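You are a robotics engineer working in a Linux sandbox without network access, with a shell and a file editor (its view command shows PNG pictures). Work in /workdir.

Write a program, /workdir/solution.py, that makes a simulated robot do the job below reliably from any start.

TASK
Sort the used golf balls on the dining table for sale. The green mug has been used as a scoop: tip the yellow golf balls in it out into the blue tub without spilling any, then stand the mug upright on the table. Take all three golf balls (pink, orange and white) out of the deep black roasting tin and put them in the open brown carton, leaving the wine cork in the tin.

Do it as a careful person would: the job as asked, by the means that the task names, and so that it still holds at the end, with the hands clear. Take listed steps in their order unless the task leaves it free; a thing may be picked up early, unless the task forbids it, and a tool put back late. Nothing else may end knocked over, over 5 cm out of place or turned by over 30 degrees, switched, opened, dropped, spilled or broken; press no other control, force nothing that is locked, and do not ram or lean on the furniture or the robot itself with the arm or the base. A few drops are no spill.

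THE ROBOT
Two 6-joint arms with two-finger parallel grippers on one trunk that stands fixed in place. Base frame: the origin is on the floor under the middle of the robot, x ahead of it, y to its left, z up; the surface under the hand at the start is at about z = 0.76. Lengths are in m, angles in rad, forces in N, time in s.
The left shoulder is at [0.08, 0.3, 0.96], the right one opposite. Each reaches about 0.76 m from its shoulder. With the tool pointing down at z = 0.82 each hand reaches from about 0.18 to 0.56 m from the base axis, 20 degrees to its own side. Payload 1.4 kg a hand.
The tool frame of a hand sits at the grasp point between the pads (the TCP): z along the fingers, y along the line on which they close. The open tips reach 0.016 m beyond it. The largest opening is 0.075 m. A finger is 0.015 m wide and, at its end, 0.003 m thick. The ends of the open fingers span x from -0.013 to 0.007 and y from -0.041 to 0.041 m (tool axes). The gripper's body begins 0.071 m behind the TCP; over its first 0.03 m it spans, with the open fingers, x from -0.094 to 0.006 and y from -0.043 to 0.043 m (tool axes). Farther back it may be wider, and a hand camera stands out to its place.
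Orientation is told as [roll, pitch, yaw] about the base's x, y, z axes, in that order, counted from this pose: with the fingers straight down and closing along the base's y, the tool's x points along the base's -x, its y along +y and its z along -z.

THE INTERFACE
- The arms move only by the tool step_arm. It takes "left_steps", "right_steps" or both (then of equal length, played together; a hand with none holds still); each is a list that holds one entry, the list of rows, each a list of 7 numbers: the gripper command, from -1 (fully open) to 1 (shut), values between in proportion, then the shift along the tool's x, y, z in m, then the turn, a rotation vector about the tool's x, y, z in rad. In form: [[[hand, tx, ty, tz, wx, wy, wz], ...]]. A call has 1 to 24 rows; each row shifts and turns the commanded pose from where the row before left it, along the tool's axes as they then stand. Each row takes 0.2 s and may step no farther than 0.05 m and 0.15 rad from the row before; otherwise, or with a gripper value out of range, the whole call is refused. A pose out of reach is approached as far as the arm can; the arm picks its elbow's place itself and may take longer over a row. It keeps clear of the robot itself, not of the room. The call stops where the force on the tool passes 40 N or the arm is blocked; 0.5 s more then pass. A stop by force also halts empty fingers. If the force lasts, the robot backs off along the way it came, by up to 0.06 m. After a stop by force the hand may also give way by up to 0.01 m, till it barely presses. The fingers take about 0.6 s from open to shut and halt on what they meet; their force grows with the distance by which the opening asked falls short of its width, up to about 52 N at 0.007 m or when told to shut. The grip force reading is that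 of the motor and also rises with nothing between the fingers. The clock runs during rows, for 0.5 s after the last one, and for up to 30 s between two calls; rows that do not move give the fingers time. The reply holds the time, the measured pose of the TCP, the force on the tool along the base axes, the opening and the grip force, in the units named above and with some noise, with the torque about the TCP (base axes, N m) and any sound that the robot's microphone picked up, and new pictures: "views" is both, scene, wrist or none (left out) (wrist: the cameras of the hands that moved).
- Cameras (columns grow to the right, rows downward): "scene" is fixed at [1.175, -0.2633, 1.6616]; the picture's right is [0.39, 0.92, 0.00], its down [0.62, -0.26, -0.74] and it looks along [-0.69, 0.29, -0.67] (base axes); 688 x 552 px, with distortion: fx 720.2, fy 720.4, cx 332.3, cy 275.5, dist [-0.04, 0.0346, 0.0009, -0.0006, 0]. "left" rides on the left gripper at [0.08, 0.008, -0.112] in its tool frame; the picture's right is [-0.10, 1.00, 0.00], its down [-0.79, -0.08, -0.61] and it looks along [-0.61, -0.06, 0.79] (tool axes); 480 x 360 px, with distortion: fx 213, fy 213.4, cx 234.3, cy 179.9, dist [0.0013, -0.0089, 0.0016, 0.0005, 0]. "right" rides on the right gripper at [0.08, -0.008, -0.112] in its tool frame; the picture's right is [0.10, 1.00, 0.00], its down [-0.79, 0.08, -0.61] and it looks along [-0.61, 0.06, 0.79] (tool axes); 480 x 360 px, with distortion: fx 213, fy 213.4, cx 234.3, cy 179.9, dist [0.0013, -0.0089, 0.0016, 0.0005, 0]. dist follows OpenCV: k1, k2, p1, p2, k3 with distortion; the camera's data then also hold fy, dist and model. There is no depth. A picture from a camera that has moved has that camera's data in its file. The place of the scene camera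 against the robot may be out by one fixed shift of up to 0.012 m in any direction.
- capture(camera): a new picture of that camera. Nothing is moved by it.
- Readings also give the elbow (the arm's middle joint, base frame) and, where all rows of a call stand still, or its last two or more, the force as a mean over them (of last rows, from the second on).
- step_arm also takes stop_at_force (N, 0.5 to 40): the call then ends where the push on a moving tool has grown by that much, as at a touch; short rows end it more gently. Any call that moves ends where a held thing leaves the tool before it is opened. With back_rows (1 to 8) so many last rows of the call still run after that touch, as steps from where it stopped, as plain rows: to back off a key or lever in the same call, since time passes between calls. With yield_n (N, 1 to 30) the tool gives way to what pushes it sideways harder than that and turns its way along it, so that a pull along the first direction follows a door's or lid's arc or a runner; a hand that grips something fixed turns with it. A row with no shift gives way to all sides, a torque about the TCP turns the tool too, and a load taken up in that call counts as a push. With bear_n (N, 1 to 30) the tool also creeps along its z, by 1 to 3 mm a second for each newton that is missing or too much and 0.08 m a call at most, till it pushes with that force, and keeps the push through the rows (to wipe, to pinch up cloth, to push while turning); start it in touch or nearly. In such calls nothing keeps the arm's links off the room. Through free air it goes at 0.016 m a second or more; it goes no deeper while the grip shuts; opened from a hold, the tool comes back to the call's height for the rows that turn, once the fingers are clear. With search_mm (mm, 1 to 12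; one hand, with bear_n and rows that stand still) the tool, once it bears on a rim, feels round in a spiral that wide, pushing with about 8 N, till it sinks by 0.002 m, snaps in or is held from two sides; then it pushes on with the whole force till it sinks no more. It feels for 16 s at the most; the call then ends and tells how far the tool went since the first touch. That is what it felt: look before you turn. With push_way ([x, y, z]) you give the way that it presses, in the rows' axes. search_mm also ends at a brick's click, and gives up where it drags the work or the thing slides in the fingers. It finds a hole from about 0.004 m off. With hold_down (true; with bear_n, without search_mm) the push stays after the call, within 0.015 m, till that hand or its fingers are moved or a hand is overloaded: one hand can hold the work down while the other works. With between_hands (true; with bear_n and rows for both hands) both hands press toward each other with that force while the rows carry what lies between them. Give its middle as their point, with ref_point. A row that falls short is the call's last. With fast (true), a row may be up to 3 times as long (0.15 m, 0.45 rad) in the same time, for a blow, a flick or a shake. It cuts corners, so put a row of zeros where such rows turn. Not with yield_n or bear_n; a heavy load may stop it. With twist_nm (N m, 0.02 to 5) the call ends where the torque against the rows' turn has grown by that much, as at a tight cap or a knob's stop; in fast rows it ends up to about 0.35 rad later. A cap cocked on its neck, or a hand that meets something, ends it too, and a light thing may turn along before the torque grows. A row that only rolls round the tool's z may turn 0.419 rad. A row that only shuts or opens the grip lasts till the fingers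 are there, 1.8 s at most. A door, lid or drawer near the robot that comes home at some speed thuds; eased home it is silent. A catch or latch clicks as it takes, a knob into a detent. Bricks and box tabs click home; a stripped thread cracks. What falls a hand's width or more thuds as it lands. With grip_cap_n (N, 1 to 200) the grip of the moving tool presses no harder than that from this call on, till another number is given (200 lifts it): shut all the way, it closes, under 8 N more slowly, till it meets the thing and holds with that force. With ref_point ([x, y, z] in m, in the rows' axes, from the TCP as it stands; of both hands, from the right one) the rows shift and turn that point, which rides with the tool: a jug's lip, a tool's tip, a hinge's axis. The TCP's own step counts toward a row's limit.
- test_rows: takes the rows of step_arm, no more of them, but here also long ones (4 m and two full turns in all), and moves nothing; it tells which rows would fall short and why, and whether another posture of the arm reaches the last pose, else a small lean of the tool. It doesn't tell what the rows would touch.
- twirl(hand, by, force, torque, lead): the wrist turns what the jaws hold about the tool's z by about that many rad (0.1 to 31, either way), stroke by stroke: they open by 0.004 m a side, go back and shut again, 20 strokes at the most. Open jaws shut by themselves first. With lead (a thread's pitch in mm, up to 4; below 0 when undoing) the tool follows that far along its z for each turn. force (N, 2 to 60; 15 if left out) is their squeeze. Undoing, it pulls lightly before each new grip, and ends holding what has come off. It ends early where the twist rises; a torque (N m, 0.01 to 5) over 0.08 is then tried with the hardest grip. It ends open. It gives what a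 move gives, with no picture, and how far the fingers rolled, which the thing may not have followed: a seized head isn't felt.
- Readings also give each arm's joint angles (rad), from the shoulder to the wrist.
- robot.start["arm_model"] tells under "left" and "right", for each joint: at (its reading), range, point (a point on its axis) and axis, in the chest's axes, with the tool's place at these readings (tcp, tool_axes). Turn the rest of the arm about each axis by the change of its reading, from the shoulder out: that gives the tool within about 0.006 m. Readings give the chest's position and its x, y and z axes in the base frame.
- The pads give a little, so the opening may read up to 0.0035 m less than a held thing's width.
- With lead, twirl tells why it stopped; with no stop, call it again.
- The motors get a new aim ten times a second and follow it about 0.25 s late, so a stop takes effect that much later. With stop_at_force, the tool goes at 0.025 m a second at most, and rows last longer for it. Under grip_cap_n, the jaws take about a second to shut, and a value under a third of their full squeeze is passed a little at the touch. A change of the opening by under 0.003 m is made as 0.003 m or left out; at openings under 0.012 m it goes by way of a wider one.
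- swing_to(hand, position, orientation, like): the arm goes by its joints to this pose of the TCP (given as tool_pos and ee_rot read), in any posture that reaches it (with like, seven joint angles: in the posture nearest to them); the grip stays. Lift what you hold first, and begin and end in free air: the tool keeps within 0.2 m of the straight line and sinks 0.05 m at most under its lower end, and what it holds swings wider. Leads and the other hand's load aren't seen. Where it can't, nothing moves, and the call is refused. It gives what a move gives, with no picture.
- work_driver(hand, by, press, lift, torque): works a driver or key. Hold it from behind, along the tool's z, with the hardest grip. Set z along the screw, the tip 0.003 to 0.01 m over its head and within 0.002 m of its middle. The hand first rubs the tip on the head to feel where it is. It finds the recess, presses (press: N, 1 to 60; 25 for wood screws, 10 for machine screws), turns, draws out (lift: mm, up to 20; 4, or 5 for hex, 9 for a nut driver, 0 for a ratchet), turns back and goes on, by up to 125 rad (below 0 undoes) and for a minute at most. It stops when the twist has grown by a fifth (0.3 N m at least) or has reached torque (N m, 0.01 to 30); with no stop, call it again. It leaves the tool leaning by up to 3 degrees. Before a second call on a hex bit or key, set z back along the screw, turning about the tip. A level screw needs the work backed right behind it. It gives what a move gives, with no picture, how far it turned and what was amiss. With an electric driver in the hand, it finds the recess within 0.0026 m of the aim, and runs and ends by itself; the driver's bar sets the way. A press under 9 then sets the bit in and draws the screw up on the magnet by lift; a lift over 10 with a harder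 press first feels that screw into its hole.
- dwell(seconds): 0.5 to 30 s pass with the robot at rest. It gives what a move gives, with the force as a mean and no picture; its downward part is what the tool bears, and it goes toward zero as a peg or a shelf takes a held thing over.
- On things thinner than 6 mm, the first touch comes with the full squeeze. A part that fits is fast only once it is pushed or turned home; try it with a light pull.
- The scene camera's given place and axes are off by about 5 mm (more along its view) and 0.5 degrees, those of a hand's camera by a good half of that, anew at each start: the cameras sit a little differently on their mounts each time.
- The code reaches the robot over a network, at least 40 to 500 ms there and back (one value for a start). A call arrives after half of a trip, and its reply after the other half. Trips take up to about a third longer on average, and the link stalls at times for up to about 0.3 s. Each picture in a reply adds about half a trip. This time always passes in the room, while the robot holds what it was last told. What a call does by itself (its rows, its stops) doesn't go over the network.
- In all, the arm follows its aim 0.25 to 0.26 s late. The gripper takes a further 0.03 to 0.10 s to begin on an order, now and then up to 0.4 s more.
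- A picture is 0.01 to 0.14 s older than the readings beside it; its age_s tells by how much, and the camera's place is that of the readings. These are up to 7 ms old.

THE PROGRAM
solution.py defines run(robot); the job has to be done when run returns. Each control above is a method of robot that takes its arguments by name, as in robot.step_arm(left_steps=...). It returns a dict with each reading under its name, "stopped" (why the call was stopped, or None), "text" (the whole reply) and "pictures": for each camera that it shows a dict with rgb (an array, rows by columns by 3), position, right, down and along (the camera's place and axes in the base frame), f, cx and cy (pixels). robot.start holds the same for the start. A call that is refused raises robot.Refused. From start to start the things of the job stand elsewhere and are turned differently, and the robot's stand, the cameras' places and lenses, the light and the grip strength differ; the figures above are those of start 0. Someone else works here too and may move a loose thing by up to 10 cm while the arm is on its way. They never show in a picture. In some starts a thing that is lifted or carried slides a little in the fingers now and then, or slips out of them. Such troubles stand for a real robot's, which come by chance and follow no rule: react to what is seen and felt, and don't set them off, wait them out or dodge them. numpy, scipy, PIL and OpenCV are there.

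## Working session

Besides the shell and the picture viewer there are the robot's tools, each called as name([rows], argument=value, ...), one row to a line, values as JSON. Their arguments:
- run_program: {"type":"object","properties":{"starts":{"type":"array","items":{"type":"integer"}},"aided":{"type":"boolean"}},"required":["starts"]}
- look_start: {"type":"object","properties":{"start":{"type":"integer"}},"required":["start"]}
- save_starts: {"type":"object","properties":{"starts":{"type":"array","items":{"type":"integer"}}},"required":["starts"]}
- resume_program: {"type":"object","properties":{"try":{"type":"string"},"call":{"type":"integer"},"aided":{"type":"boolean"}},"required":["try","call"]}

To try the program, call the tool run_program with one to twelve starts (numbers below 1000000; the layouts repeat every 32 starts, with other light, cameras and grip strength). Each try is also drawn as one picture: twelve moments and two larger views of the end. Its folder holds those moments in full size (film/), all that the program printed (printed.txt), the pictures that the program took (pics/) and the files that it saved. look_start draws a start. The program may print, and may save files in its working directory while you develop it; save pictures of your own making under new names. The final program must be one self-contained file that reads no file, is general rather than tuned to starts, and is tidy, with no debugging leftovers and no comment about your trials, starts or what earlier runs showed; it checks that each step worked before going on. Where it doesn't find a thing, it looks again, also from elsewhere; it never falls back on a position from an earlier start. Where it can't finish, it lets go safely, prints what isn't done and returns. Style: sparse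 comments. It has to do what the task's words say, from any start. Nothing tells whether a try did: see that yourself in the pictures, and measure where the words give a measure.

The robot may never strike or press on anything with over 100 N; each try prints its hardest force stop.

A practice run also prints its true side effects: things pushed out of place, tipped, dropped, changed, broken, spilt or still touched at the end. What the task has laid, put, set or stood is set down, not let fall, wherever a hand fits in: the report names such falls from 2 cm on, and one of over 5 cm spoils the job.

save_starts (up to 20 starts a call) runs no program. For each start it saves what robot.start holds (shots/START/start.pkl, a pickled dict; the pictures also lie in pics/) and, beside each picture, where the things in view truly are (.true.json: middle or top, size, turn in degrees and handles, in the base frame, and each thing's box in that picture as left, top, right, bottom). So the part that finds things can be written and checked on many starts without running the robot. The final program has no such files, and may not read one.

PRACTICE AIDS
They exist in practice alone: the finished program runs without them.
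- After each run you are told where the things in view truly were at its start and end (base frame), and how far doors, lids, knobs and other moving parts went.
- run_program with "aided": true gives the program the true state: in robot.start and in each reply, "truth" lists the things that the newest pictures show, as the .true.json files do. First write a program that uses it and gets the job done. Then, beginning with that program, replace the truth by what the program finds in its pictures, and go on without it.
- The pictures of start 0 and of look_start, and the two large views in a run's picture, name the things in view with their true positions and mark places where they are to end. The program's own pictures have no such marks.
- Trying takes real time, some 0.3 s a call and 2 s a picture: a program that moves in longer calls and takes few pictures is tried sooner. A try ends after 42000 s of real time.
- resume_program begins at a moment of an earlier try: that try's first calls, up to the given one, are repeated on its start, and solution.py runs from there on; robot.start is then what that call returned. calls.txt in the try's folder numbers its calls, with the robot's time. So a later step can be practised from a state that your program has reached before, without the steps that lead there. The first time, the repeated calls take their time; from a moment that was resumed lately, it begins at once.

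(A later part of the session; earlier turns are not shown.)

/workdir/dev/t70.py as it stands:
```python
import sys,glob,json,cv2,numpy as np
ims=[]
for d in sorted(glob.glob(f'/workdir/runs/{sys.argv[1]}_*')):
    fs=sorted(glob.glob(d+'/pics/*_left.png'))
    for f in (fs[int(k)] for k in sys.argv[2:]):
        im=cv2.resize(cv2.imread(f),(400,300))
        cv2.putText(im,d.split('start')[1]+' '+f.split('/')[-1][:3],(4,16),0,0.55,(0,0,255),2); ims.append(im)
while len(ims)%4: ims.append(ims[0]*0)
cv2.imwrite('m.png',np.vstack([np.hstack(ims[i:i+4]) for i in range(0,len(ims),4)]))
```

View /workdir/dev/m.png

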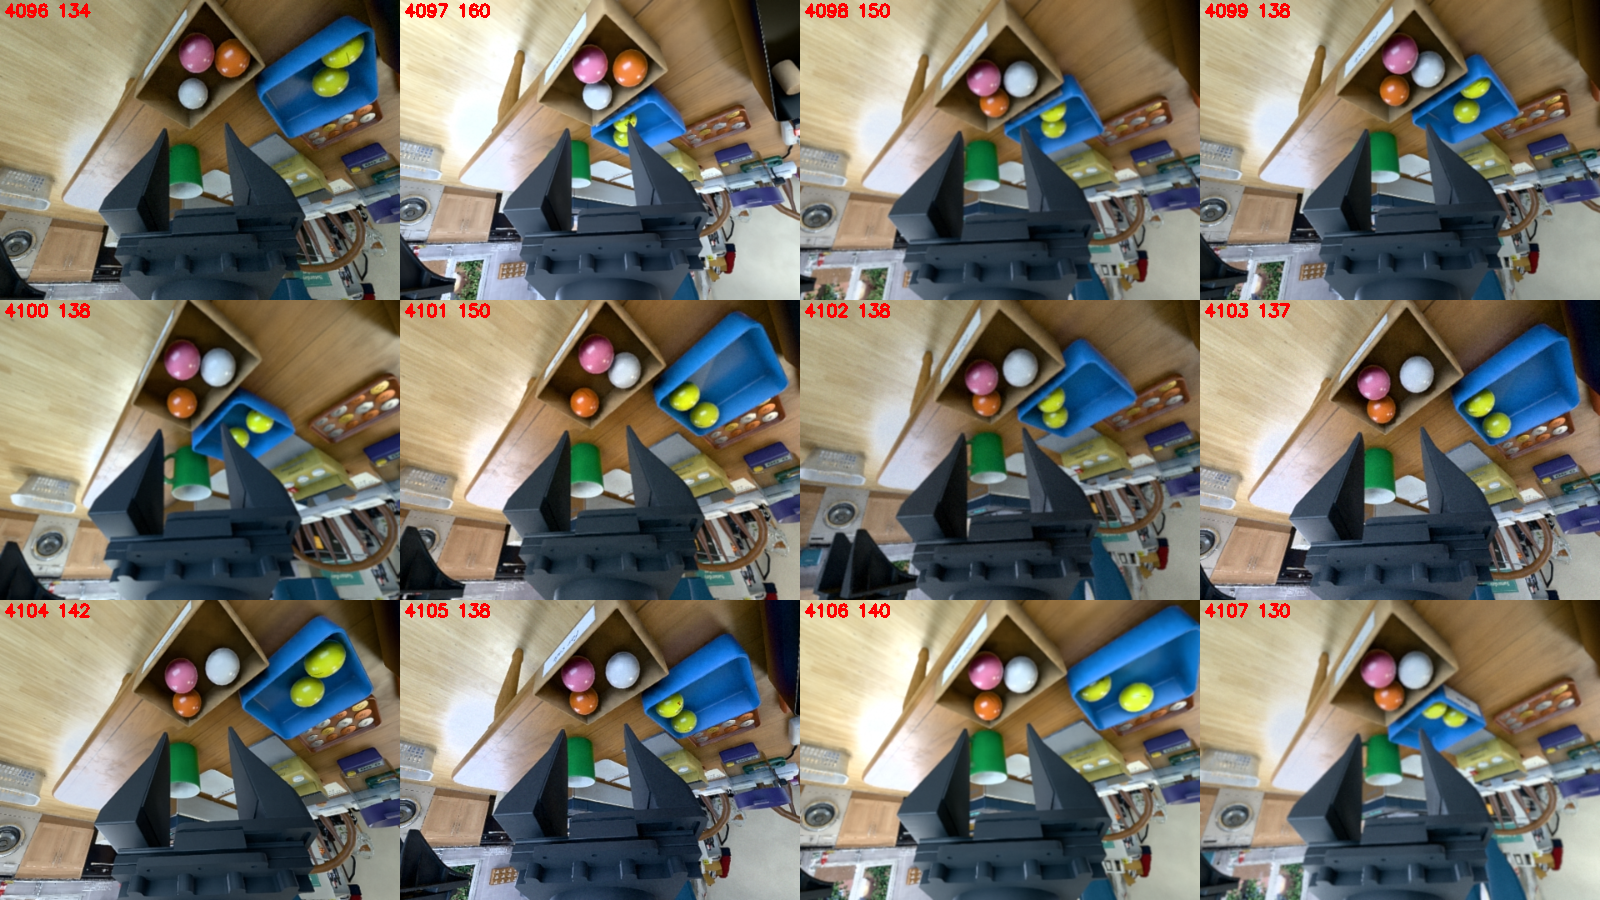

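```bash
cd /workdir/dev && python t70.py 033 -5
```

```text
(no output)
```

View /workdir/dev/m.png

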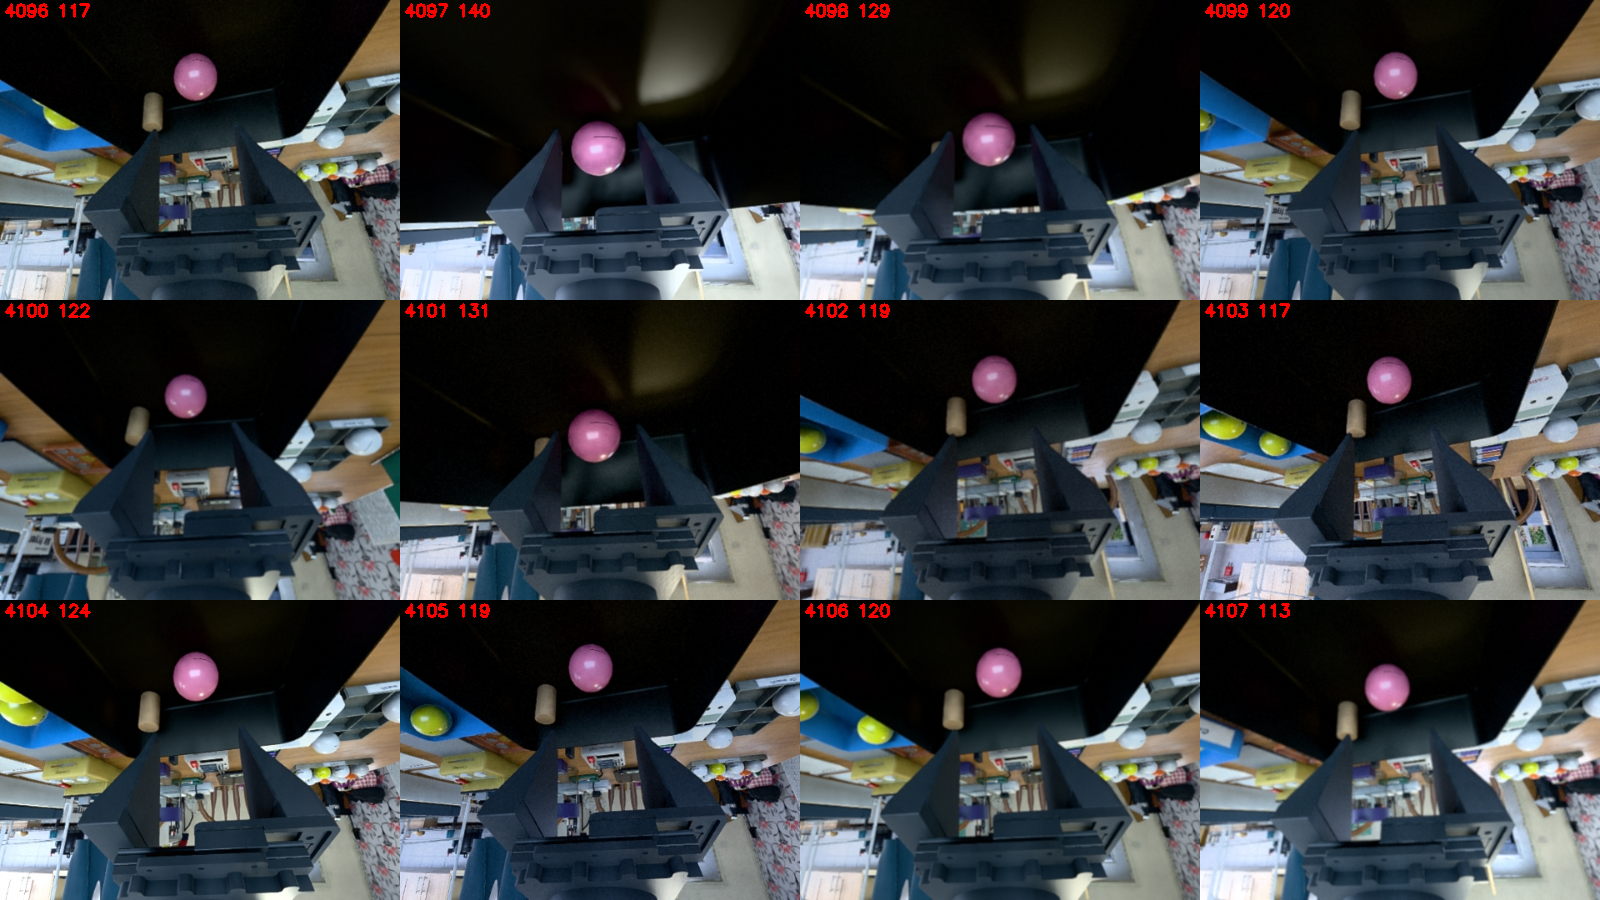

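run_program(starts=[4108,4109,4110,4111,4112,4113,4114,4115,4116,4117])

```text
start 4108: the program ran to its end; ended at 231 s after 122 calls; force stops 0; side effects: none; picture: runs/034_start4108/film.png
truly, at the start (base frame, m): mug middle [0.53, -0.277, 0.807], turned 173.0 degrees; clean-ball tub middle [0.573, -0.111, 0.782], turned -97.0 degrees; golf ball middle [0.544, -0.291, 0.822], turned 14.0 degrees; dining table top [0.532, -0.025, 0.76], turned -97.0 degrees; muddy golf ball middle [0.485, 0.181, 0.785], turned -97.0 degrees; sale carton middle [0.441, -0.091, 0.782], turned -99.0 degrees; muddy golf ball middle [0.624, 0.165, 0.785], turned -97.0 degrees; muddy golf ball middle [0.555, 0.173, 0.785], turned -97.0 degrees; roasting tin middle [0.552, 0.174, 0.797], turned -97.0 degrees; food pouch middle [0.715, -0.358, 0.767]; wine cork middle [0.657, 0.096, 0.786], turned -97.0 degrees; monoxide detector test button middle [0.734, 0.239, 0.797], slid to -0.0 (shut 0.0, open 0.003); monoxide detector middle [0.769, 0.264, 0.777], turned -97.0 degrees; muddy golf ball middle [0.766, 0.407, 0.784], turned -11.0 degrees; label printer balls button middle [0.787, -0.227, 0.812], slid to -0.0 (shut 0.0, open 0.003); twenty pence coin middle [0.712, -0.076, 0.765], turned 128.0 degrees
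truly, at the end (base frame, m): mug middle [0.528, -0.281, 0.807], turned 176.0 degrees; clean-ball tub middle [0.573, -0.108, 0.782], turned -97.0 degrees; muddy golf ball middle [0.573, -0.149, 0.785], turned -13.0 degrees; golf ball middle [0.532, -0.13, 0.785], turned -131.0 degrees; dining table top [0.532, -0.025, 0.76], turned -97.0 degrees; muddy golf ball middle [0.45, -0.139, 0.785], turned -122.0 degrees; sale carton middle [0.441, -0.091, 0.782], turned -99.0 degrees; muddy golf ball middle [0.426, -0.087, 0.785], turned -85.0 degrees; muddy golf ball middle [0.467, -0.07, 0.785], turned -110.0 degrees; roasting tin middle [0.552, 0.174, 0.797], turned -97.0 degrees
truly, parts that move: monoxide detector test button slides from 0 (shut) to 3 (open) mm: -0 at the start, -0 to -0 on the way, -0 at the end; label printer balls button slides from 0 (shut) to 3 (open) mm: -0 at the start, -0 to -0 on the way, -0 at the end; label printer wine button slides from 0 (shut) to 3 (open) mm: -0 at the start, -0 to -0 on the way, -0 at the end; label printer freezer button slides from 0 (shut) to 3 (open) mm: -0 at the start, -0 to -0 on the way, -0 at the end; label printer power switch turns from -9 (shut) to 9 (open) degrees: -9 at the start, -9 to -9 on the way, -9 at the end; battery tester contact slider slides from 0 (shut) to 10 (open) mm: 0 at the start, 0 to 0 on the way, 0 at the end; monoxide detector battery flap turns from 0 (shut) to 120 (open) degrees: -0 at the start, -0 to -0 on the way, -0 at the end
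Done.

start 4109: the program ran to its end; ended at 190 s after 117 calls; force stops 0; side effects: none; picture: runs/034_start4109/film.png
truly, at the start (base frame, m): mug middle [0.498, -0.311, 0.807], turned 175.0 degrees; clean-ball tub middle [0.537, -0.144, 0.782], turned -95.0 degrees; muddy golf ball middle [0.52, -0.301, 0.788], turned -82.0 degrees; golf ball middle [0.512, -0.326, 0.822], turned 15.0 degrees; dining table top [0.495, -0.06, 0.76], turned -95.0 degrees; muddy golf ball middle [0.444, 0.146, 0.785], turned -95.0 degrees; sale carton middle [0.405, -0.098, 0.782], turned 87.0 degrees; muddy golf ball middle [0.583, 0.133, 0.785], turned -95.0 degrees; muddy golf ball middle [0.514, 0.139, 0.785], turned -95.0 degrees; roasting tin middle [0.511, 0.14, 0.797], turned -95.0 degrees; monoxide detector test button middle [0.691, 0.209, 0.797], slid to -0.0 (shut 0.0, open 0.003); wine cork middle [0.617, 0.064, 0.786], turned -95.0 degrees; monoxide detector middle [0.726, 0.235, 0.777], turned -95.0 degrees; muddy golf ball middle [0.72, 0.377, 0.784], turned -10.0 degrees; monoxide detector battery flap middle [0.753, 0.232, 0.798], turned to -0.0 degrees (shut 0.0, open 120.0); battery tester middle [0.705, 0.09, 0.777], turned -95.0 degrees
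truly, at the end (base frame, m): mug middle [0.495, -0.313, 0.807], turned 178.0 degrees; clean-ball tub middle [0.537, -0.139, 0.782], turned -95.0 degrees; muddy golf ball middle [0.563, -0.17, 0.785], turned -85.0 degrees; golf ball middle [0.5, -0.102, 0.785], turned -98.0 degrees; dining table top [0.495, -0.06, 0.76], turned -95.0 degrees; muddy golf ball middle [0.428, -0.053, 0.785], turned -87.0 degrees; sale carton middle [0.405, -0.098, 0.782], turned 87.0 degrees; muddy golf ball middle [0.383, -0.1, 0.785], turned -83.0 degrees; muddy golf ball middle [0.425, -0.123, 0.785], turned -97.0 degrees; roasting tin middle [0.511, 0.14, 0.797], turned -95.0 degrees; food pouch middle [0.685, -0.389, 0.767]
truly, parts that move: monoxide detector test button slides from 0 (shut) to 3 (open) mm: -0 at the start, -0 to -0 on the way, -0 at the end; monoxide detector battery flap turns from 0 (shut) to 120 (open) degrees: -0 at the start, -0 to -0 on the way, -0 at the end; label printer balls button slides from 0 (shut) to 3 (open) mm: -0 at the start, -0 to -0 on the way, -0 at the end; label printer wine button slides from 0 (shut) to 3 (open) mm: -0 at the start, -0 to -0 on the way, -0 at the end; label printer power switch turns from -9 (shut) to 9 (open) degrees: -9 at the start, -9 to -9 on the way, -9 at the end; label printer freezer button slides from 0 (shut) to 3 (open) mm: -0 at the start, -0 to -0 on the way, -0 at the end; battery tester contact slider slides from 0 (shut) to 10 (open) mm: 0 at the start, 0 to 0 on the way, 0 at the end
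Done.

start 4110: the program ran to its end; ended at 799 s after 526 calls; force stops 0; side effects: none; picture: runs/034_start4110/film.png
truly, at the start (base frame, m): mug middle [0.496, -0.308, 0.807], turned 176.0 degrees; clean-ball tub middle [0.531, -0.14, 0.782], turned -94.0 degrees; muddy golf ball middle [0.518, -0.297, 0.788], turned -81.0 degrees; golf ball middle [0.51, -0.322, 0.822], turned 17.0 degrees; dining table top [0.486, -0.057, 0.76], turned -94.0 degrees; muddy golf ball middle [0.43, 0.147, 0.785], turned -94.0 degrees; sale carton middle [0.393, -0.11, 0.782], turned 87.0 degrees; muddy golf ball middle [0.57, 0.138, 0.785], turned -94.0 degrees; muddy golf ball middle [0.5, 0.143, 0.785], turned -94.0 degrees; roasting tin middle [0.497, 0.143, 0.797], turned -94.0 degrees; monoxide detector test button middle [0.676, 0.217, 0.797], slid to -0.0 (shut 0.0, open 0.003); wine cork middle [0.605, 0.07, 0.786], turned -94.0 degrees; monoxide detector middle [0.71, 0.244, 0.777], turned -94.0 degrees; muddy golf ball middle [0.7, 0.386, 0.784], turned -9.0 degrees; vacuum sealer stop button middle [0.623, -0.718, 0.882], slid to -0.0 (shut 0.0, open 0.003); monoxide detector battery flap middle [0.737, 0.242, 0.798], turned to -0.0 degrees (shut 0.0, open 120.0)
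truly, at the end (base frame, m): mug middle [0.494, -0.306, 0.807], turned 179.0 degrees; clean-ball tub middle [0.53, -0.138, 0.782], turned -94.0 degrees; muddy golf ball middle [0.54, -0.144, 0.785], turned -72.0 degrees; golf ball middle [0.5, -0.174, 0.785], turned -157.0 degrees; dining table top [0.486, -0.057, 0.76], turned -94.0 degrees; muddy golf ball middle [0.43, 0.147, 0.785], turned -94.0 degrees; sale carton middle [0.401, -0.111, 0.782], turned 89.0 degrees; muddy golf ball middle [0.411, -0.135, 0.785], turned -147.0 degrees; muddy golf ball middle [0.424, -0.083, 0.785], turned -110.0 degrees; roasting tin middle [0.497, 0.143, 0.797], turned -94.0 degrees; food pouch middle [0.684, -0.381, 0.767]; muddy golf ball middle [0.7, 0.386, 0.784], turned -9.0 degrees
truly, parts that move: monoxide detector test button slides from 0 (shut) to 3 (open) mm: -0 at the start, -0 to -0 on the way, -0 at the end; vacuum sealer stop button slides from 0 (shut) to 3 (open) mm: -0 at the start, -0 to -0 on the way, -0 at the end; monoxide detector battery flap turns from 0 (shut) to 120 (open) degrees: -0 at the start, -0 to -0 on the way, -0 at the end; label printer freezer button slides from 0 (shut) to 3 (open) mm: -0 at the start, -0 to -0 on the way, -0 at the end; label printer wine button slides from 0 (shut) to 3 (open) mm: -0 at the start, -0 to -0 on the way, -0 at the end; label printer balls button slides from 0 (shut) to 3 (open) mm: -0 at the start, -0 to -0 on the way, -0 at the end; label printer power switch turns from -9 (shut) to 9 (open) degrees: -9 at the start, -9 to -9 on the way, -9 at the end; battery tester contact slider slides from 0 (shut) to 10 (open) mm: 0 at the start, 0 to 0 on the way, 0 at the end
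the fingers have no room at the orange ball
the fingers have no room at the orange ball
the fingers have no room at the orange ball
the fingers have no room at the orange ball
the fingers have no room at the orange ball
the carton is not to be found
the carton is not to be found
the carton is not to be found
the carton is not to be found
the carton is not to be found
the carton is not to be found
the carton is not to be found
the carton is not to be found
the carton is not to be found
the carton is not to be found
the carton is not to be found
Not done: getting the yellow balls into the tub (the carton is not to be found); putting the tin's balls in the carton (not seen in the carton: orange)

start 4111: the program ran to its end; ended at 240 s after 151 calls; force stops 0; side effects: none; picture: runs/034_start4111/film.png
truly, at the start (base frame, m): mug middle [0.548, -0.333, 0.807], turned 176.0 degrees; clean-ball tub middle [0.595, -0.151, 0.782], turned -89.0 degrees; golf ball middle [0.562, -0.347, 0.822], turned 16.0 degrees; dining table top [0.54, -0.081, 0.76], turned -94.0 degrees; muddy golf ball middle [0.486, 0.124, 0.785], turned -94.0 degrees; sale carton middle [0.459, -0.155, 0.782], turned -94.0 degrees; muddy golf ball middle [0.626, 0.113, 0.785], turned -94.0 degrees; muddy golf ball middle [0.556, 0.118, 0.785], turned -94.0 degrees; roasting tin middle [0.553, 0.118, 0.797], turned -94.0 degrees; monoxide detector test button middle [0.732, 0.191, 0.797], slid to -0.0 (shut 0.0, open 0.003); muddy golf ball middle [0.758, 0.359, 0.784], turned -9.0 degrees; monoxide detector middle [0.767, 0.217, 0.777], turned -94.0 degrees; vacuum sealer start button middle [0.676, -0.684, 0.882], slid to -0.0 (shut 0.0, open 0.003); vacuum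 sealer stop button middle [0.671, -0.743, 0.882], slid to -0.0 (shut 0.0, open 0.003); monoxide detector battery flap middle [0.794, 0.215, 0.798], turned to -0.0 degrees (shut 0.0, open 120.0); to-wash tray middle [0.808, 0.329, 0.768], turned -94.0 degrees
truly, at the end (base frame, m): mug middle [0.544, -0.335, 0.807], turned 179.0 degrees; clean-ball tub middle [0.595, -0.147, 0.782], turned -89.0 degrees; muddy golf ball middle [0.59, -0.162, 0.785], turned -99.0 degrees; golf ball middle [0.593, -0.107, 0.785], turned 140.0 degrees; dining table top [0.54, -0.081, 0.76], turned -94.0 degrees; muddy golf ball middle [0.461, -0.182, 0.785], turned -104.0 degrees; sale carton middle [0.455, -0.157, 0.782], turned -94.0 degrees; muddy golf ball middle [0.437, -0.145, 0.785], turned -129.0 degrees; muddy golf ball middle [0.482, -0.113, 0.785], turned -137.0 degrees; roasting tin middle [0.553, 0.118, 0.797], turned -94.0 degrees
truly, parts that move: monoxide detector test button slides from 0 (shut) to 3 (open) mm: -0 at the start, -0 to -0 on the way, -0 at the end; vacuum sealer start button slides from 0 (shut) to 3 (open) mm: -0 at the start, -0 to -0 on the way, -0 at the end; vacuum sealer stop button slides from 0 (shut) to 3 (open) mm: -0 at the start, -0 to -0 on the way, -0 at the end; monoxide detector battery flap turns from 0 (shut) to 120 (open) degrees: -0 at the start, -0 to -0 on the way, -0 at the end; label printer balls button slides from 0 (shut) to 3 (open) mm: -0 at the start, -0 to -0 on the way, -0 at the end; label printer wine button slides from 0 (shut) to 3 (open) mm: -0 at the start, -0 to -0 on the way, -0 at the end; label printer power switch turns from -9 (shut) to 9 (open) degrees: -9 at the start, -9 to -9 on the way, -9 at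 the end; label printer freezer button slides from 0 (shut) to 3 (open) mm: -0 at the start, -0 to -0 on the way, -0 at the end
the right arm's move ended early: stopped in row 8 (right hand): the held thing left the tool; the commanded pose is now the measured one
the left hand cannot reach the spot
Done.

start 4112: the program ran to its end; ended at 230 s after 116 calls; force stops 0; side effects: none; picture: runs/034_start4112/film.png
truly, at the start (base frame, m): mug middle [0.542, -0.208, 0.807], turned -178.0 degrees; clean-ball tub middle [0.567, 0.023, 0.782], turned -89.0 degrees; muddy golf ball middle [0.563, -0.195, 0.788], turned -75.0 degrees; golf ball middle [0.557, -0.22, 0.822], turned 22.0 degrees; dining table top [0.508, 0.041, 0.76], turned -88.0 degrees; muddy golf ball middle [0.433, 0.239, 0.785], turned -88.0 degrees; sale carton middle [0.436, -0.041, 0.782], turned -88.0 degrees; muddy golf ball middle [0.573, 0.243, 0.785], turned -88.0 degrees; muddy golf ball middle [0.503, 0.241, 0.785], turned -88.0 degrees; roasting tin middle [0.5, 0.241, 0.797], turned -88.0 degrees; wine cork middle [0.615, 0.179, 0.786], turned -88.0 degrees; monoxide detector test button middle [0.671, 0.332, 0.797], slid to -0.0 (shut 0.0, open 0.003); monoxide detector middle [0.702, 0.362, 0.777], turned -88.0 degrees; battery tester middle [0.699, 0.215, 0.777], turned -88.0 degrees; monoxide detector battery flap middle [0.729, 0.362, 0.798], turned to -0.0 degrees (shut 0.0, open 120.0); battery tester contact slider middle [0.718, 0.181, 0.801], slid to 0.0 (shut 0.0, open 0.01)
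truly, at the end (base frame, m): mug middle [0.541, -0.213, 0.807], turned -176.0 degrees; clean-ball tub middle [0.565, 0.026, 0.782], turned -89.0 degrees; muddy golf ball middle [0.573, 0.028, 0.785], turned -52.0 degrees; golf ball middle [0.527, 0.005, 0.785], turned 66.0 degrees; dining table top [0.508, 0.041, 0.76], turned -88.0 degrees; muddy golf ball middle [0.454, 0.005, 0.785], turned -94.0 degrees; sale carton middle [0.436, -0.041, 0.782], turned -88.0 degrees; muddy golf ball middle [0.421, -0.038, 0.785], turned -79.0 degrees; muddy golf ball middle [0.456, -0.064, 0.785], turned -93.0 degrees; roasting tin middle [0.5, 0.241, 0.797], turned -88.0 degrees; monoxide detector test button middle [0.671, 0.332, 0.797], slid to -0.0 (shut 0.0, open 0.003); wine cork middle [0.615, 0.179, 0.786], turned -88.0 degrees; muddy golf ball middle [0.679, 0.502, 0.784], turned -3.0 degrees
truly, parts that move: monoxide detector test button slides from 0 (shut) to 3 (open) mm: -0 at the start, -0 to -0 on the way, -0 at the end; monoxide detector battery flap turns from 0 (shut) to 120 (open) degrees: -0 at the start, -0 to -0 on the way, -0 at the end; battery tester contact slider slides from 0 (shut) to 10 (open) mm: 0 at the start, 0 to 0 on the way, 0 at the end; vacuum sealer start button slides from 0 (shut) to 3 (open) mm: -0 at the start, -0 to -0 on the way, -0 at the end; vacuum sealer stop button slides from 0 (shut) to 3 (open) mm: -0 at the start, -0 to -0 on the way, -0 at the end; label printer balls button slides from 0 (shut) to 3 (open) mm: -0 at the start, -0 to -0 on the way, -0 at the end; label printer wine button slides from 0 (shut) to 3 (open) mm: -0 at the start, -0 to -0 on the way, -0 at the end; label printer power switch turns from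 -9 (shut) to 9 (open) degrees: -9 at the start, -9 to -9 on the way, -9 at the end
Done.

start 4113: the program ran to its end; ended at 193 s after 121 calls; force stops 0; side effects: none; picture: runs/034_start4113/film.png
truly, at the start (base frame, m): mug middle [0.524, -0.192, 0.807], turned -177.0 degrees; clean-ball tub middle [0.549, -0.037, 0.782], turned 95.0 degrees; muddy golf ball middle [0.544, -0.179, 0.788], turned -74.0 degrees; golf ball middle [0.539, -0.204, 0.822], turned 23.0 degrees; dining table top [0.484, 0.056, 0.76], turned -87.0 degrees; muddy golf ball middle [0.404, 0.253, 0.785], turned -87.0 degrees; sale carton middle [0.399, 0.036, 0.782], turned -87.0 degrees; muddy golf ball middle [0.544, 0.26, 0.785], turned -87.0 degrees; muddy golf ball middle [0.474, 0.256, 0.785], turned -87.0 degrees; roasting tin middle [0.471, 0.256, 0.797], turned -87.0 degrees; wine cork middle [0.587, 0.197, 0.786], turned -87.0 degrees; monoxide detector test button middle [0.64, 0.35, 0.797], slid to -0.0 (shut 0.0, open 0.003); monoxide detector middle [0.671, 0.381, 0.777], turned -87.0 degrees; battery tester middle [0.671, 0.235, 0.777], turned -87.0 degrees; battery tester contact slider middle [0.69, 0.201, 0.801], slid to 0.0 (shut 0.0, open 0.01); monoxide detector battery flap middle [0.698, 0.382, 0.798], turned to -0.0 degrees (shut 0.0, open 120.0)
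truly, at the end (base frame, m): mug middle [0.52, -0.194, 0.807], turned -176.0 degrees; clean-ball tub middle [0.549, -0.035, 0.782], turned 95.0 degrees; muddy golf ball middle [0.587, -0.011, 0.785], turned 148.0 degrees; golf ball middle [0.517, -0.079, 0.785], turned -129.0 degrees; dining table top [0.484, 0.056, 0.76], turned -87.0 degrees; muddy golf ball middle [0.416, -0.003, 0.785], turned -91.0 degrees; sale carton middle [0.399, 0.036, 0.782], turned -87.0 degrees; muddy golf ball middle [0.387, 0.049, 0.785], turned -77.0 degrees; muddy golf ball middle [0.423, 0.073, 0.785], turned -90.0 degrees; roasting tin middle [0.471, 0.256, 0.797], turned -87.0 degrees; monoxide detector test button middle [0.64, 0.35, 0.797], slid to -0.0 (shut 0.0, open 0.003); wine cork middle [0.587, 0.197, 0.786], turned -87.0 degrees; muddy golf ball middle [0.644, 0.521, 0.784], turned -2.0 degrees; monoxide detector middle [0.671, 0.381, 0.777], turned -87.0 degrees; monoxide detector battery flap middle [0.698, 0.382, 0.798], turned to -0.0 degrees (shut 0.0, open 120.0)
truly, parts that move: monoxide detector test button slides from 0 (shut) to 3 (open) mm: -0 at the start, -0 to -0 on the way, -0 at the end; battery tester contact slider slides from 0 (shut) to 10 (open) mm: 0 at the start, 0 to 0 on the way, 0 at the end; monoxide detector battery flap turns from 0 (shut) to 120 (open) degrees: -0 at the start, -0 to -0 on the way, -0 at the end; vacuum sealer start button slides from 0 (shut) to 3 (open) mm: -0 at the start, -0 to -0 on the way, -0 at the end; label printer wine button slides from 0 (shut) to 3 (open) mm: -0 at the start, -0 to -0 on the way, -0 at the end; label printer freezer button slides from 0 (shut) to 3 (open) mm: -0 at the start, -0 to -0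 on the way, -0 at the end; label printer balls button slides from 0 (shut) to 3 (open) mm: -0 at the start, -0 to -0 on the way, -0 at the end; label printer power switch turns from -9 (shut) to 9 (open) degrees: -9 at the start, -9 to -9 on the way, -9 at the end
Done.

start 4114: the program ran to its end; ended at 210 s after 116 calls; force stops 0; side effects: none; picture: runs/034_start4114/film.png
truly, at the start (base frame, m): mug middle [0.529, -0.225, 0.807], turned 177.0 degrees; clean-ball tub middle [0.574, -0.033, 0.782], turned 83.0 degrees; muddy golf ball middle [0.551, -0.214, 0.788], turned -80.0 degrees; golf ball middle [0.543, -0.239, 0.822], turned 17.0 degrees; dining table top [0.516, 0.026, 0.76], turned -93.0 degrees; muddy golf ball middle [0.457, 0.23, 0.785], turned -93.0 degrees; sale carton middle [0.437, -0.049, 0.782], turned -93.0 degrees; muddy golf ball middle [0.597, 0.222, 0.785], turned -93.0 degrees; muddy golf ball middle [0.527, 0.226, 0.785], turned -93.0 degrees; roasting tin middle [0.524, 0.226, 0.797], turned -93.0 degrees; wine cork middle [0.633, 0.155, 0.786], turned -93.0 degrees; monoxide detector test button middle [0.702, 0.302, 0.797], slid to -0.0 (shut 0.0, open 0.003); food pouch middle [0.718, -0.295, 0.767]; monoxide detector middle [0.736, 0.33, 0.777], turned -93.0 degrees; battery tester middle [0.72, 0.184, 0.777], turned -93.0 degrees; vacuum sealer start button middle [0.665, -0.573, 0.882], slid to -0.0 (shut 0.0, open 0.003)
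truly, at the end (base frame, m): mug middle [0.527, -0.227, 0.807], turned 180.0 degrees; clean-ball tub middle [0.573, -0.03, 0.782], turned 83.0 degrees; muddy golf ball middle [0.578, -0.029, 0.785], turned -51.0 degrees; golf ball middle [0.532, -0.065, 0.785], turned -142.0 degrees; dining table top [0.516, 0.026, 0.76], turned -93.0 degrees; muddy golf ball middle [0.459, -0.096, 0.785], turned -91.0 degrees; sale carton middle [0.437, -0.049, 0.782], turned -93.0 degrees; muddy golf ball middle [0.421, -0.04, 0.785], turned -67.0 degrees; muddy golf ball middle [0.461, -0.024, 0.785], turned -78.0 degrees; roasting tin middle [0.524, 0.226, 0.797], turned -93.0 degrees; vacuum sealer start button middle [0.665, -0.573, 0.882], slid to -0.0 (shut 0.0, open 0.003); vacuum sealer stop button middle [0.661, -0.633, 0.882], slid to -0.0 (shut 0.0, open 0.003)
truly, parts that move: monoxide detector test button slides from 0 (shut) to 3 (open) mm: -0 at the start, -0 to -0 on the way, -0 at the end; vacuum sealer start button slides from 0 (shut) to 3 (open) mm: -0 at the start, -0 to -0 on the way, -0 at the end; label printer balls button slides from 0 (shut) to 3 (open) mm: -0 at the start, -0 to -0 on the way, -0 at the end; vacuum sealer stop button slides from 0 (shut) to 3 (open) mm: -0 at the start, -0 to -0 on the way, -0 at the end; label printer wine button slides from 0 (shut) to 3 (open) mm: -0 at the start, -0 to -0 on the way, -0 at the end; label printer power switch turns from -9 (shut) to 9 (open) degrees: -9 at the start, -9 to -9 on the way, -9 at the end; label printer freezer button slides from 0 (shut) to 3 (open) mm: -0 at the start, -0 to -0 on the way, -0 at the end; battery tester contact slider slides from 0 (shut) to 10 (open) mm: 0 at the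 start, 0 to 0 on the way, 0 at the end
Done.

start 4115: the program ran to its end; ended at 185 s after 113 calls; force stops 0; side effects: none; picture: runs/034_start4115/film.png
truly, at the start (base frame, m): mug middle [0.551, -0.281, 0.807], turned 180.0 degrees; clean-ball tub middle [0.585, -0.108, 0.782], turned -178.0 degrees; muddy golf ball middle [0.572, -0.269, 0.788], turned -77.0 degrees; golf ball middle [0.566, -0.294, 0.822], turned 20.0 degrees; dining table top [0.524, -0.031, 0.76], turned -90.0 degrees; muddy golf ball middle [0.455, 0.169, 0.785], turned -90.0 degrees; sale carton middle [0.449, -0.111, 0.782], turned -90.0 degrees; muddy golf ball middle [0.595, 0.169, 0.785], turned -90.0 degrees; muddy golf ball middle [0.525, 0.169, 0.785], turned -90.0 degrees; roasting tin middle [0.522, 0.169, 0.797], turned -90.0 degrees; monoxide detector test button middle [0.695, 0.255, 0.797], slid to -0.0 (shut 0.0, open 0.003); wine cork middle [0.635, 0.104, 0.786], turned -90.0 degrees; monoxide detector middle [0.728, 0.284, 0.777], turned -90.0 degrees; muddy golf ball middle [0.709, 0.425, 0.784], turned -5.0 degrees; monoxide detector battery flap middle [0.755, 0.284, 0.798], turned to -0.0 degrees (shut 0.0, open 120.0); food pouch middle [0.744, -0.341, 0.767]
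truly, at the end (base frame, m): mug middle [0.549, -0.285, 0.807], turned -177.0 degrees; clean-ball tub middle [0.585, -0.104, 0.782], turned -177.0 degrees; muddy golf ball middle [0.607, -0.112, 0.785], turned -7.0 degrees; golf ball middle [0.565, -0.092, 0.785], turned 112.0 degrees; dining table top [0.524, -0.031, 0.76], turned -90.0 degrees; muddy golf ball middle [0.475, -0.065, 0.785], turned -68.0 degrees; sale carton middle [0.449, -0.111, 0.782], turned -90.0 degrees; muddy golf ball middle [0.431, -0.097, 0.785], turned -80.0 degrees; muddy golf ball middle [0.464, -0.134, 0.785], turned -109.0 degrees; roasting tin middle [0.522, 0.169, 0.797], turned -90.0 degrees; monoxide detector test button middle [0.695, 0.255, 0.797], slid to -0.0 (shut 0.0, open 0.003); muddy golf ball middle [0.709, 0.425, 0.784], turned -5.0 degrees
truly, parts that move: monoxide detector test button slides from 0 (shut) to 3 (open) mm: -0 at the start, -0 to -0 on the way, -0 at the end; monoxide detector battery flap turns from 0 (shut) to 120 (open) degrees: -0 at the start, -0 to -0 on the way, -0 at the end; label printer balls button slides from 0 (shut) to 3 (open) mm: -0 at the start, -0 to -0 on the way, -0 at the end; label printer wine button slides from 0 (shut) to 3 (open) mm: -0 at the start, -0 to -0 on the way, -0 at the end; label printer power switch turns from -9 (shut) to 9 (open) degrees: -9 at the start, -9 to -9 on the way, -9 at the end; label printer freezer button slides from 0 (shut) to 3 (open) mm: -0 at the start, -0 to -0 on the way, -0 at the end; battery tester contact slider slides from 0 (shut) to 10 (open) mm: 0 at the start, 0 to 0 on the way, 0 at the end
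the left hand cannot reach the spot
Done.

start 4116: the program ran to its end; ended at 197 s after 118 calls; force stops 0; side effects: none; picture: runs/034_start4116/film.png
truly, at the start (base frame, m): mug middle [0.54, -0.229, 0.807], turned 180.0 degrees; clean-ball tub middle [0.564, -0.06, 0.782], turned -90.0 degrees; golf ball middle [0.555, -0.243, 0.822], turned 20.0 degrees; dining table top [0.514, 0.021, 0.76], turned -90.0 degrees; muddy golf ball middle [0.445, 0.221, 0.785], turned -90.0 degrees; sale carton middle [0.432, -0.054, 0.782], turned -89.0 degrees; muddy golf ball middle [0.585, 0.22, 0.785], turned -90.0 degrees; muddy golf ball middle [0.515, 0.221, 0.785], turned -90.0 degrees; roasting tin middle [0.512, 0.221, 0.797], turned -90.0 degrees; wine cork middle [0.625, 0.155, 0.786], turned -90.0 degrees; monoxide detector test button middle [0.686, 0.306, 0.797], slid to -0.0 (shut 0.0, open 0.003); monoxide detector middle [0.718, 0.335, 0.777], turned -90.0 degrees; battery tester middle [0.71, 0.189, 0.777], turned -90.0 degrees; food pouch middle [0.733, -0.29, 0.767]; monoxide detector battery flap middle [0.745, 0.335, 0.798], turned to -0.0 degrees (shut 0.0, open 120.0); muddy golf ball middle [0.7, 0.476, 0.784], turned -5.0 degrees
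truly, at the end (base frame, m): mug middle [0.538, -0.233, 0.807], turned -177.0 degrees; clean-ball tub middle [0.564, -0.055, 0.782], turned -90.0 degrees; muddy golf ball middle [0.589, -0.08, 0.785], turned -80.0 degrees; golf ball middle [0.524, -0.016, 0.785], turned 159.0 degrees; dining table top [0.514, 0.021, 0.76], turned -90.0 degrees; muddy golf ball middle [0.458, -0.099, 0.785], turned -99.0 degrees; sale carton middle [0.432, -0.054, 0.782], turned -89.0 degrees; muddy golf ball middle [0.415, -0.049, 0.785], turned -82.0 degrees; muddy golf ball middle [0.456, -0.026, 0.785], turned -87.0 degrees; roasting tin middle [0.512, 0.221, 0.797], turned -90.0 degrees; monoxide detector test button middle [0.686, 0.306, 0.797], slid to -0.0 (shut 0.0, open 0.003); wine cork middle [0.625, 0.155, 0.786], turned -90.0 degrees; muddy golf ball middle [0.7, 0.476, 0.784], turned -5.0 degrees; monoxide detector middle [0.718, 0.335, 0.777], turned -90.0 degrees
truly, parts that move: monoxide detector test button slides from 0 (shut) to 3 (open) mm: -0 at the start, -0 to -0 on the way, -0 at the end; monoxide detector battery flap turns from 0 (shut) to 120 (open) degrees: -0 at the start, -0 to -0 on the way, -0 at the end; vacuum sealer start button slides from 0 (shut) to 3 (open) mm: -0 at the start, -0 to -0 on the way, -0 at the end; label printer balls button slides from 0 (shut) to 3 (open) mm: -0 at the start, -0 to -0 on the way, -0 at the end; label printer wine button slides from 0 (shut) to 3 (open) mm: -0 at the start, -0 to -0 on the way, -0 at the end; label printer freezer button slides from 0 (shut) to 3 (open) mm: -0 at the start, -0 to -0 on the way, -0 at the end; label printer power switch turns from -9 (shut) to 9 (open) degrees: -9 at the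 start, -9 to -9 on the way, -9 at the end; battery tester contact slider slides from 0 (shut) to 10 (open) mm: 0 at the start, 0 to 0 on the way, 0 at the end
Done.

start 4117: the program ran to its end; ended at 198 s after 119 calls; force stops 0; side effects: none; picture: runs/034_start4117/film.png
truly, at the start (base frame, m): mug middle [0.55, -0.274, 0.807], turned 176.0 degrees; clean-ball tub middle [0.593, -0.145, 0.782], turned -179.0 degrees; muddy golf ball middle [0.572, -0.263, 0.788], turned -81.0 degrees; golf ball middle [0.564, -0.288, 0.822], turned 17.0 degrees; dining table top [0.541, -0.022, 0.76], turned -94.0 degrees; muddy golf ball middle [0.485, 0.182, 0.785], turned -94.0 degrees; sale carton middle [0.46, -0.097, 0.782], turned -94.0 degrees; muddy golf ball middle [0.625, 0.172, 0.785], turned -94.0 degrees; muddy golf ball middle [0.555, 0.177, 0.785], turned -94.0 degrees; roasting tin middle [0.552, 0.177, 0.797], turned -94.0 degrees; wine cork middle [0.66, 0.105, 0.786], turned -94.0 degrees; monoxide detector test button middle [0.73, 0.251, 0.797], slid to -0.0 (shut 0.0, open 0.003); food pouch middle [0.738, -0.347, 0.767]; monoxide detector middle [0.765, 0.278, 0.777], turned -94.0 degrees; muddy golf ball middle [0.755, 0.42, 0.784], turned -9.0 degrees; battery tester middle [0.747, 0.133, 0.777], turned -94.0 degrees
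truly, at the end (base frame, m): mug middle [0.547, -0.274, 0.807], turned 177.0 degrees; clean-ball tub middle [0.593, -0.142, 0.782], turned -179.0 degrees; muddy golf ball middle [0.597, -0.175, 0.785], turned -113.0 degrees; golf ball middle [0.594, -0.105, 0.785], turned 89.0 degrees; dining table top [0.541, -0.022, 0.76], turned -94.0 degrees; muddy golf ball middle [0.481, -0.053, 0.785], turned -81.0 degrees; sale carton middle [0.46, -0.097, 0.782], turned -94.0 degrees; muddy golf ball middle [0.443, -0.096, 0.785], turned -97.0 degrees; muddy golf ball middle [0.479, -0.12, 0.785], turned -113.0 degrees; roasting tin middle [0.552, 0.177, 0.797], turned -94.0 degrees
truly, parts that move: monoxide detector test button slides from 0 (shut) to 3 (open) mm: -0 at the start, -0 to -0 on the way, -0 at the end; label printer balls button slides from 0 (shut) to 3 (open) mm: -0 at the start, -0 to -0 on the way, -0 at the end; vacuum sealer start button slides from 0 (shut) to 3 (open) mm: -0 at the start, -0 to -0 on the way, -0 at the end; label printer wine button slides from 0 (shut) to 3 (open) mm: -0 at the start, -0 to -0 on the way, -0 at the end; label printer freezer button slides from 0 (shut) to 3 (open) mm: -0 at the start, -0 to -0 on the way, -0 at the end; label printer power switch turns from -9 (shut) to 9 (open) degrees: -9 at the start, -9 to -9 on the way, -9 at the end; battery tester contact slider slides from 0 (shut) to 10 (open) mm: 0 at the start, 0 to 0 on the way, 0 at the end; monoxide detector battery flap turns from 0 (shut) to 120 (open) degrees: -0 at the start, -0 to -0 on the way, -0 at the end
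Done.
```

```bash
cd /workdir/dev && ls ../runs/034_start4110/pics | grep png | head -70 | tr '\n' ' '; echo; cat ../runs/034_start4110/pics/000_left.json; echo; cat rp.py; cat devlog.py; cat t65.py; cat > t71.py <<'E'
import sys,glob,cv2,numpy as np
ims=[]
for a in sys.argv[1:]:
    d,ids=a.split(':')
    for i in ids.split(','):
        for f in glob.glob(f'/workdir/runs/{d}/pics/{int(i):03d}_*.png'):
            im=cv2.resize(cv2.imread(f),(480,360))
            cv2.putText(im,d.split('start')[1]+' '+f.split('/')[-1][:-4],(4,16),0,0.55,(0,0,255),2); ims.append(im)
while len(ims)%3: ims.append(ims[0]*0)
cv2.imwrite('m.png',np.vstack([np.hstack(ims[i:i+3]) for i in range(0,len(ims),3)]))
E
```

```text
000_left.png 000_right.png 000_scene.png 006_right.png 007_scene.png 010_right.png 011_scene.png 013_right.png 017_right.png 019_right.png 025_right.png 028_scene.png 029_right.png 032_right.png 033_scene.png 044_scene.png 045_right.png 047_right.png 056_right.png 060_left.png 061_scene.png 064_left.png 065_scene.png 067_left.png 068_scene.png 071_left.png 073_left.png 075_left.png 078_left.png 079_scene.png 081_left.png 082_scene.png 084_left.png 085_scene.png 087_left.png 088_scene.png 090_left.png 091_scene.png 093_left.png 094_scene.png 096_left.png 101_left.png 105_left.png 110_left.png 114_left.png 119_left.png 122_left.png 125_left.png 129_left.png 137_left.png 139_left.png 140_scene.png 142_left.png 143_scene.png 145_left.png 146_scene.png 148_left.png 149_scene.png 151_left.png 152_scene.png 154_left.png 155_scene.png 158_left.png 160_left.png 161_scene.png 163_left.png 164_scene.png 166_left.png 167_scene.png 169_left.png 
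{"position": [0.3168, 0.3075, 0.9964], "right": [0.1069, 0.9943, -0.0056], "down": [0.7873, -0.0812, 0.6112], "along": [0.6073, -0.0698, -0.7915], "f": 213.0, "cx": 234.3, "cy": 179.9, "fy": 213.4, "dist": [0.0013, -0.0089, 0.0016, 0.0005, 0], "model": "radial", "age_s": 0.035}
# offline replay of a logged run with instrumented finders
from dv import *
import os; LOOSE=os.environ.get('LOOSE')
class Done(BaseException): pass
class Replay:
    class Refused(Exception): pass
    def __init__(s,log): s.log=log; s.i=0; s.start=log[0][2]; s.truth=s.start.get('truth')
    def __getattr__(s,n):
        def call(**kw):
            s.i+=1
            if s.i>=len(s.log): raise Done
            m,k,o=s.log[s.i]
            if LOOSE:
                if n!='capture': s.i-=1; j=s.i+1; 
                if n!='capture':
                    while j<len(s.log) and s.log[j][0]!='capture': j+=1
                    s.i=j-1
                    while s.log[j-1][0]=='capture': j-=1
                    return s.log[j-1][2]
                while s.i<len(s.log) and s.log[s.i][0]!='capture': s.i+=1
                if s.i>=len(s.log): raise Done
                m,k,o=s.log[s.i]
            if m!=n or k.get('camera')!=kw.get('camera') or set(k)!=set(kw): print('diverged at',s.i,m,n); raise Done
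            if 'refused' in o: raise s.Refused(o['refused'])
            if o.get('pictures') and 'truth' in o: s.truth=o['truth']
            return o
        return call
def load(d): return pickle.load(open(f'/workdir/runs/{d}/log.pkl','rb'))
def views(log):
    st={}
    for i,(n,kw,o) in enumerate(log):
        if 'left_tool_pos' in o: st=o
        for k,p in (o.get('pictures') or {}).items():
            yield i,k,(View(p) if k=='scene' else View(p,toolpose(st,k),st[k+'_grip_width'])),o.get('truth')
NAMES={'mug':'mug','tub':'clean-ball tub','carton':'sale carton','tin':'roasting tin'}
def terr(r,name,s):
    try: m=tpose(r.truth,NAMES[name]); return f"err {((s.pose.p-m.p)*1e3).round(0)} {np.degrees(wrap(s.pose.yaw-m.yaw,np.pi/2)):.1f}"
    except Exception: return f'at {s.pose.p.round(3)}'
def sight(r,name,s): return 'NONE' if s is None else f"{terr(r,name,s)} met {s.met:.2f} seen {s.seen:.2f} lean {np.degrees(s.lean).round(1)}"
if __name__=='__main__':
  orig={k:getattr(lib,k) for k in dir(lib)}; F=dict(lib.FINDERS); LEARN=lib.Arm.learn
  for d in sys.argv[1:]:
    print('##',d); r=Replay(load(d)); depth=[0]
    def wrapf(f,show):
        def g(*a,**k):
            depth[0]+=1
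            try: o=f(*a,**k)
            finally: depth[0]-=1
            if depth[0]==0 and not (k.get('doubt') or (isinstance(a[0],View) and a[0].tool is None and r.i and not os.environ.get('ALL'))): print(r.i,show(o,*a,**k))
            return o
        return g
    for name in F:
        lib.FINDERS[name]=wrapf(F[name],lambda o,*a,name=name,**k:f'{name} {sight(r,name,o)}'); setattr(lib,'find_'+name,lib.FINDERS[name])
    lib.fit_again=wrapf(orig['fit_again'],lambda o,v,e,*a,**k:'refit '+e+' '+sight(r,e.split()[0],o))
    lib.fit_standing=wrapf(orig['fit_standing'],lambda o,v,e,*a,**k:'fit '+e+' '+sight(r,e.split()[0],o))
    def berr(p):
        T=[np.array(t['centre']) for t in r.truth or [] if 'golf' in t['name']]
        return ((p-min(T,key=lambda c:np.linalg.norm(c-p)))*1e3).round(0) if T else p.round(3)
    lib.find_balls=wrapf(orig['find_balls'],lambda o,v,c,*a,**k:f'{c} '+' '.join(str(berr(p)) for p in o)+(f' in tool {((v.tool.inv()@o[0])*1e3).round(1)}' if o and v.tool is not None else ''))
    lib.mug_in_hand=wrapf(orig['mug_in_hand'],lambda o,v,g:f'in hand met {o[1]:.2f} tcp in mug {(o[0].inv().p*1e3).round(1)} side {np.degrees(bearing(o[0].inv().p)):.0f} tilt {np.degrees(np.arccos((v.tool@o[0]).R[2,2])):.1f} z {((v.tool@o[0]).p[2]-TABLE)*1e3:.1f} '+(f'd {((o[0].p-g.p)*1e3).round(1)} {np.degrees(rotvec(o[0].R@g.R.T)).round(1)}' if o[0] else ''))
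    lib.plan_ball=wrapf(orig['plan_ball'],lambda o,*a,**k:f'plan {o[0].p.round(3)} yaw {np.degrees(wrap(o[0].yaw+np.pi)):.0f} lean {np.degrees(np.arccos(min(-o[0].R[2,2],1))):.0f} room {o[1]:.3f}' if o[0] else 'no plan')
    lib.locate=wrapf(orig['locate'],lambda o,v,t:f'locate '+(f'{((o@v.tool.p-v.tool.p)*1e3).round()} {np.degrees(rotvec(o.R)).round(1)}' if o else 'NONE'))
    def learn(a,*pairs):
        LEARN(a,*pairs); print(r.i,a.side,'learn',np.degrees(a.errors[:6]).round(1),(a.errors[6:]*1e3).round(0),'res',[int(1e3*np.linalg.norm(a.forward(q)[0]@x-k,axis=1).max()) for q,x,k in a.marks])
    lib.Arm.learn=learn
    lib.find_cork=wrapf(orig['find_cork'],lambda o,*a:f"cork {o if o is None else [((o-t['centre'])*1e3).round() for t in r.truth or [] if 'cork' in t['name']]}")
    lib.mug_contents=wrapf(orig['mug_contents'],lambda o,*a:f'contents {o and np.degrees(o)}')
    try: lib.run(r)
    except Done: pass
    except lib.Trouble as e: print('Trouble',e)
def unpk(vd):
    v=View.__new__(View); v.__dict__.update(vd); v.tool=Pose(*vd['tool']); v.rgb=v.rgb.astype('float32'); v.layers={}; return v


import pickle, traceback, time
np.set_printoptions(precision=4,suppress=True,linewidth=200)
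class Spy:
    def __init__(s,robot):
        s.r=robot; s.t={}; s.start=robot.start; s.Refused=robot.Refused; s.log=[('start',{},robot.start)]; s.truth=robot.start.get('truth')
    def __getattr__(s,n):
        f=getattr(s.r,n)
        def call(**kw):
            t=time.time()
            try: o=f(**kw)
            except s.Refused as e:
                s.log.append((n,kw,{'refused':str(e)})); raise
            s.log.append((n,kw,o)); s.t[n]=s.t.get(n,0)+time.time()-t
            if o.get('stopped'): print('   STOPPED',len(s.log)-1,o['stopped'])
            if o.get('heard'): print('   heard',len(s.log)-1,o['heard'])
            return o
        return call
    def dump(s): pickle.dump(s.log,open('log.pkl','wb'))
_run=run
def run(robot):
    spy=Spy(robot); t=time.time()
    try: _run(spy)
    except Exception: print(traceback.format_exc()[-700:])
    print('calls',len(spy.log),'real %.0f'%(time.time()-t),{k:round(v) for k,v in spy.t.items()})
    spy.dump()
# replay a run with its own solution; show hovers and rolls
import sys,types,os
d=sys.argv[1]; src=open(f'/workdir/runs/{d}/solution.py').read().replace('len(robot.log)','robot.i')
lib=types.ModuleType('lib'); exec(src,lib.__dict__); sys.modules['lib']=lib
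from rp import *
import io,contextlib
cv2.setNumThreads(1)
log=load(d); r=Replay(log); out=[]; ims=[]; labs=[]; fb=lib.find_balls; rc=lib.Job.roll_clear; pb=lib.plan_ball; A=int(sys.argv[2])
def f(v,c,*a,**k):
    o=fb(v,c,*a,**k)
    if len(a)==2 and a[1]<.03 and not o and r.i>A and (not labs or labs[-1].split()[1]!=c or r.i>int(labs[-1].split()[0])+25):
        ims.append(show(v,ball_edges(v,Pose(a[0],np.eye(3)))[0],1,crop=False)); labs.append(f'{r.i} {c}')
    return o
def tb(T,p): return min([np.array(t['centre']) for t in T if 'golf' in t['name']],key=lambda c:apart(c,p))
last={}
def g(*a,**k): last['o']=pb(*a,**k); return last['o']
def roll(job,arm,c,ball):
    i=r.i; rc(job,arm,c,ball); G,room=last['o']; b0=tb(r.truth,ball); j=r.i
    while not log[j][2].get('pictures'): j+=1
    b1=tb(log[j][2]['truth'],b0); tin=job.places['tin']
    out.append(f"{i}-{r.i} roll {c} at {((tin.inv()@ball)*1e3).round()} goal {((G.p-ball)*1e3).round()} yaw {np.degrees(wrap(G.yaw+np.pi)):.0f} lean {np.degrees(np.arccos(min(-G.R[2,2],1))):.0f} room {room:.3f} moved {((b1-b0)*1e3).round()} cal {(arm.tool.p-arm.reading.p)[2]*1e3:.0f}")
lib.find_balls=f; lib.Job.roll_clear=roll; lib.plan_ball=g
try:
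    with contextlib.redirect_stdout(io.StringIO()): lib._run(r)
except (Done,lib.Trouble,lib.Lost): pass
print('\n'.join(out)); pickle.dump((ims,labs),open(f'/tmp/{d}.pkl','wb'))
```

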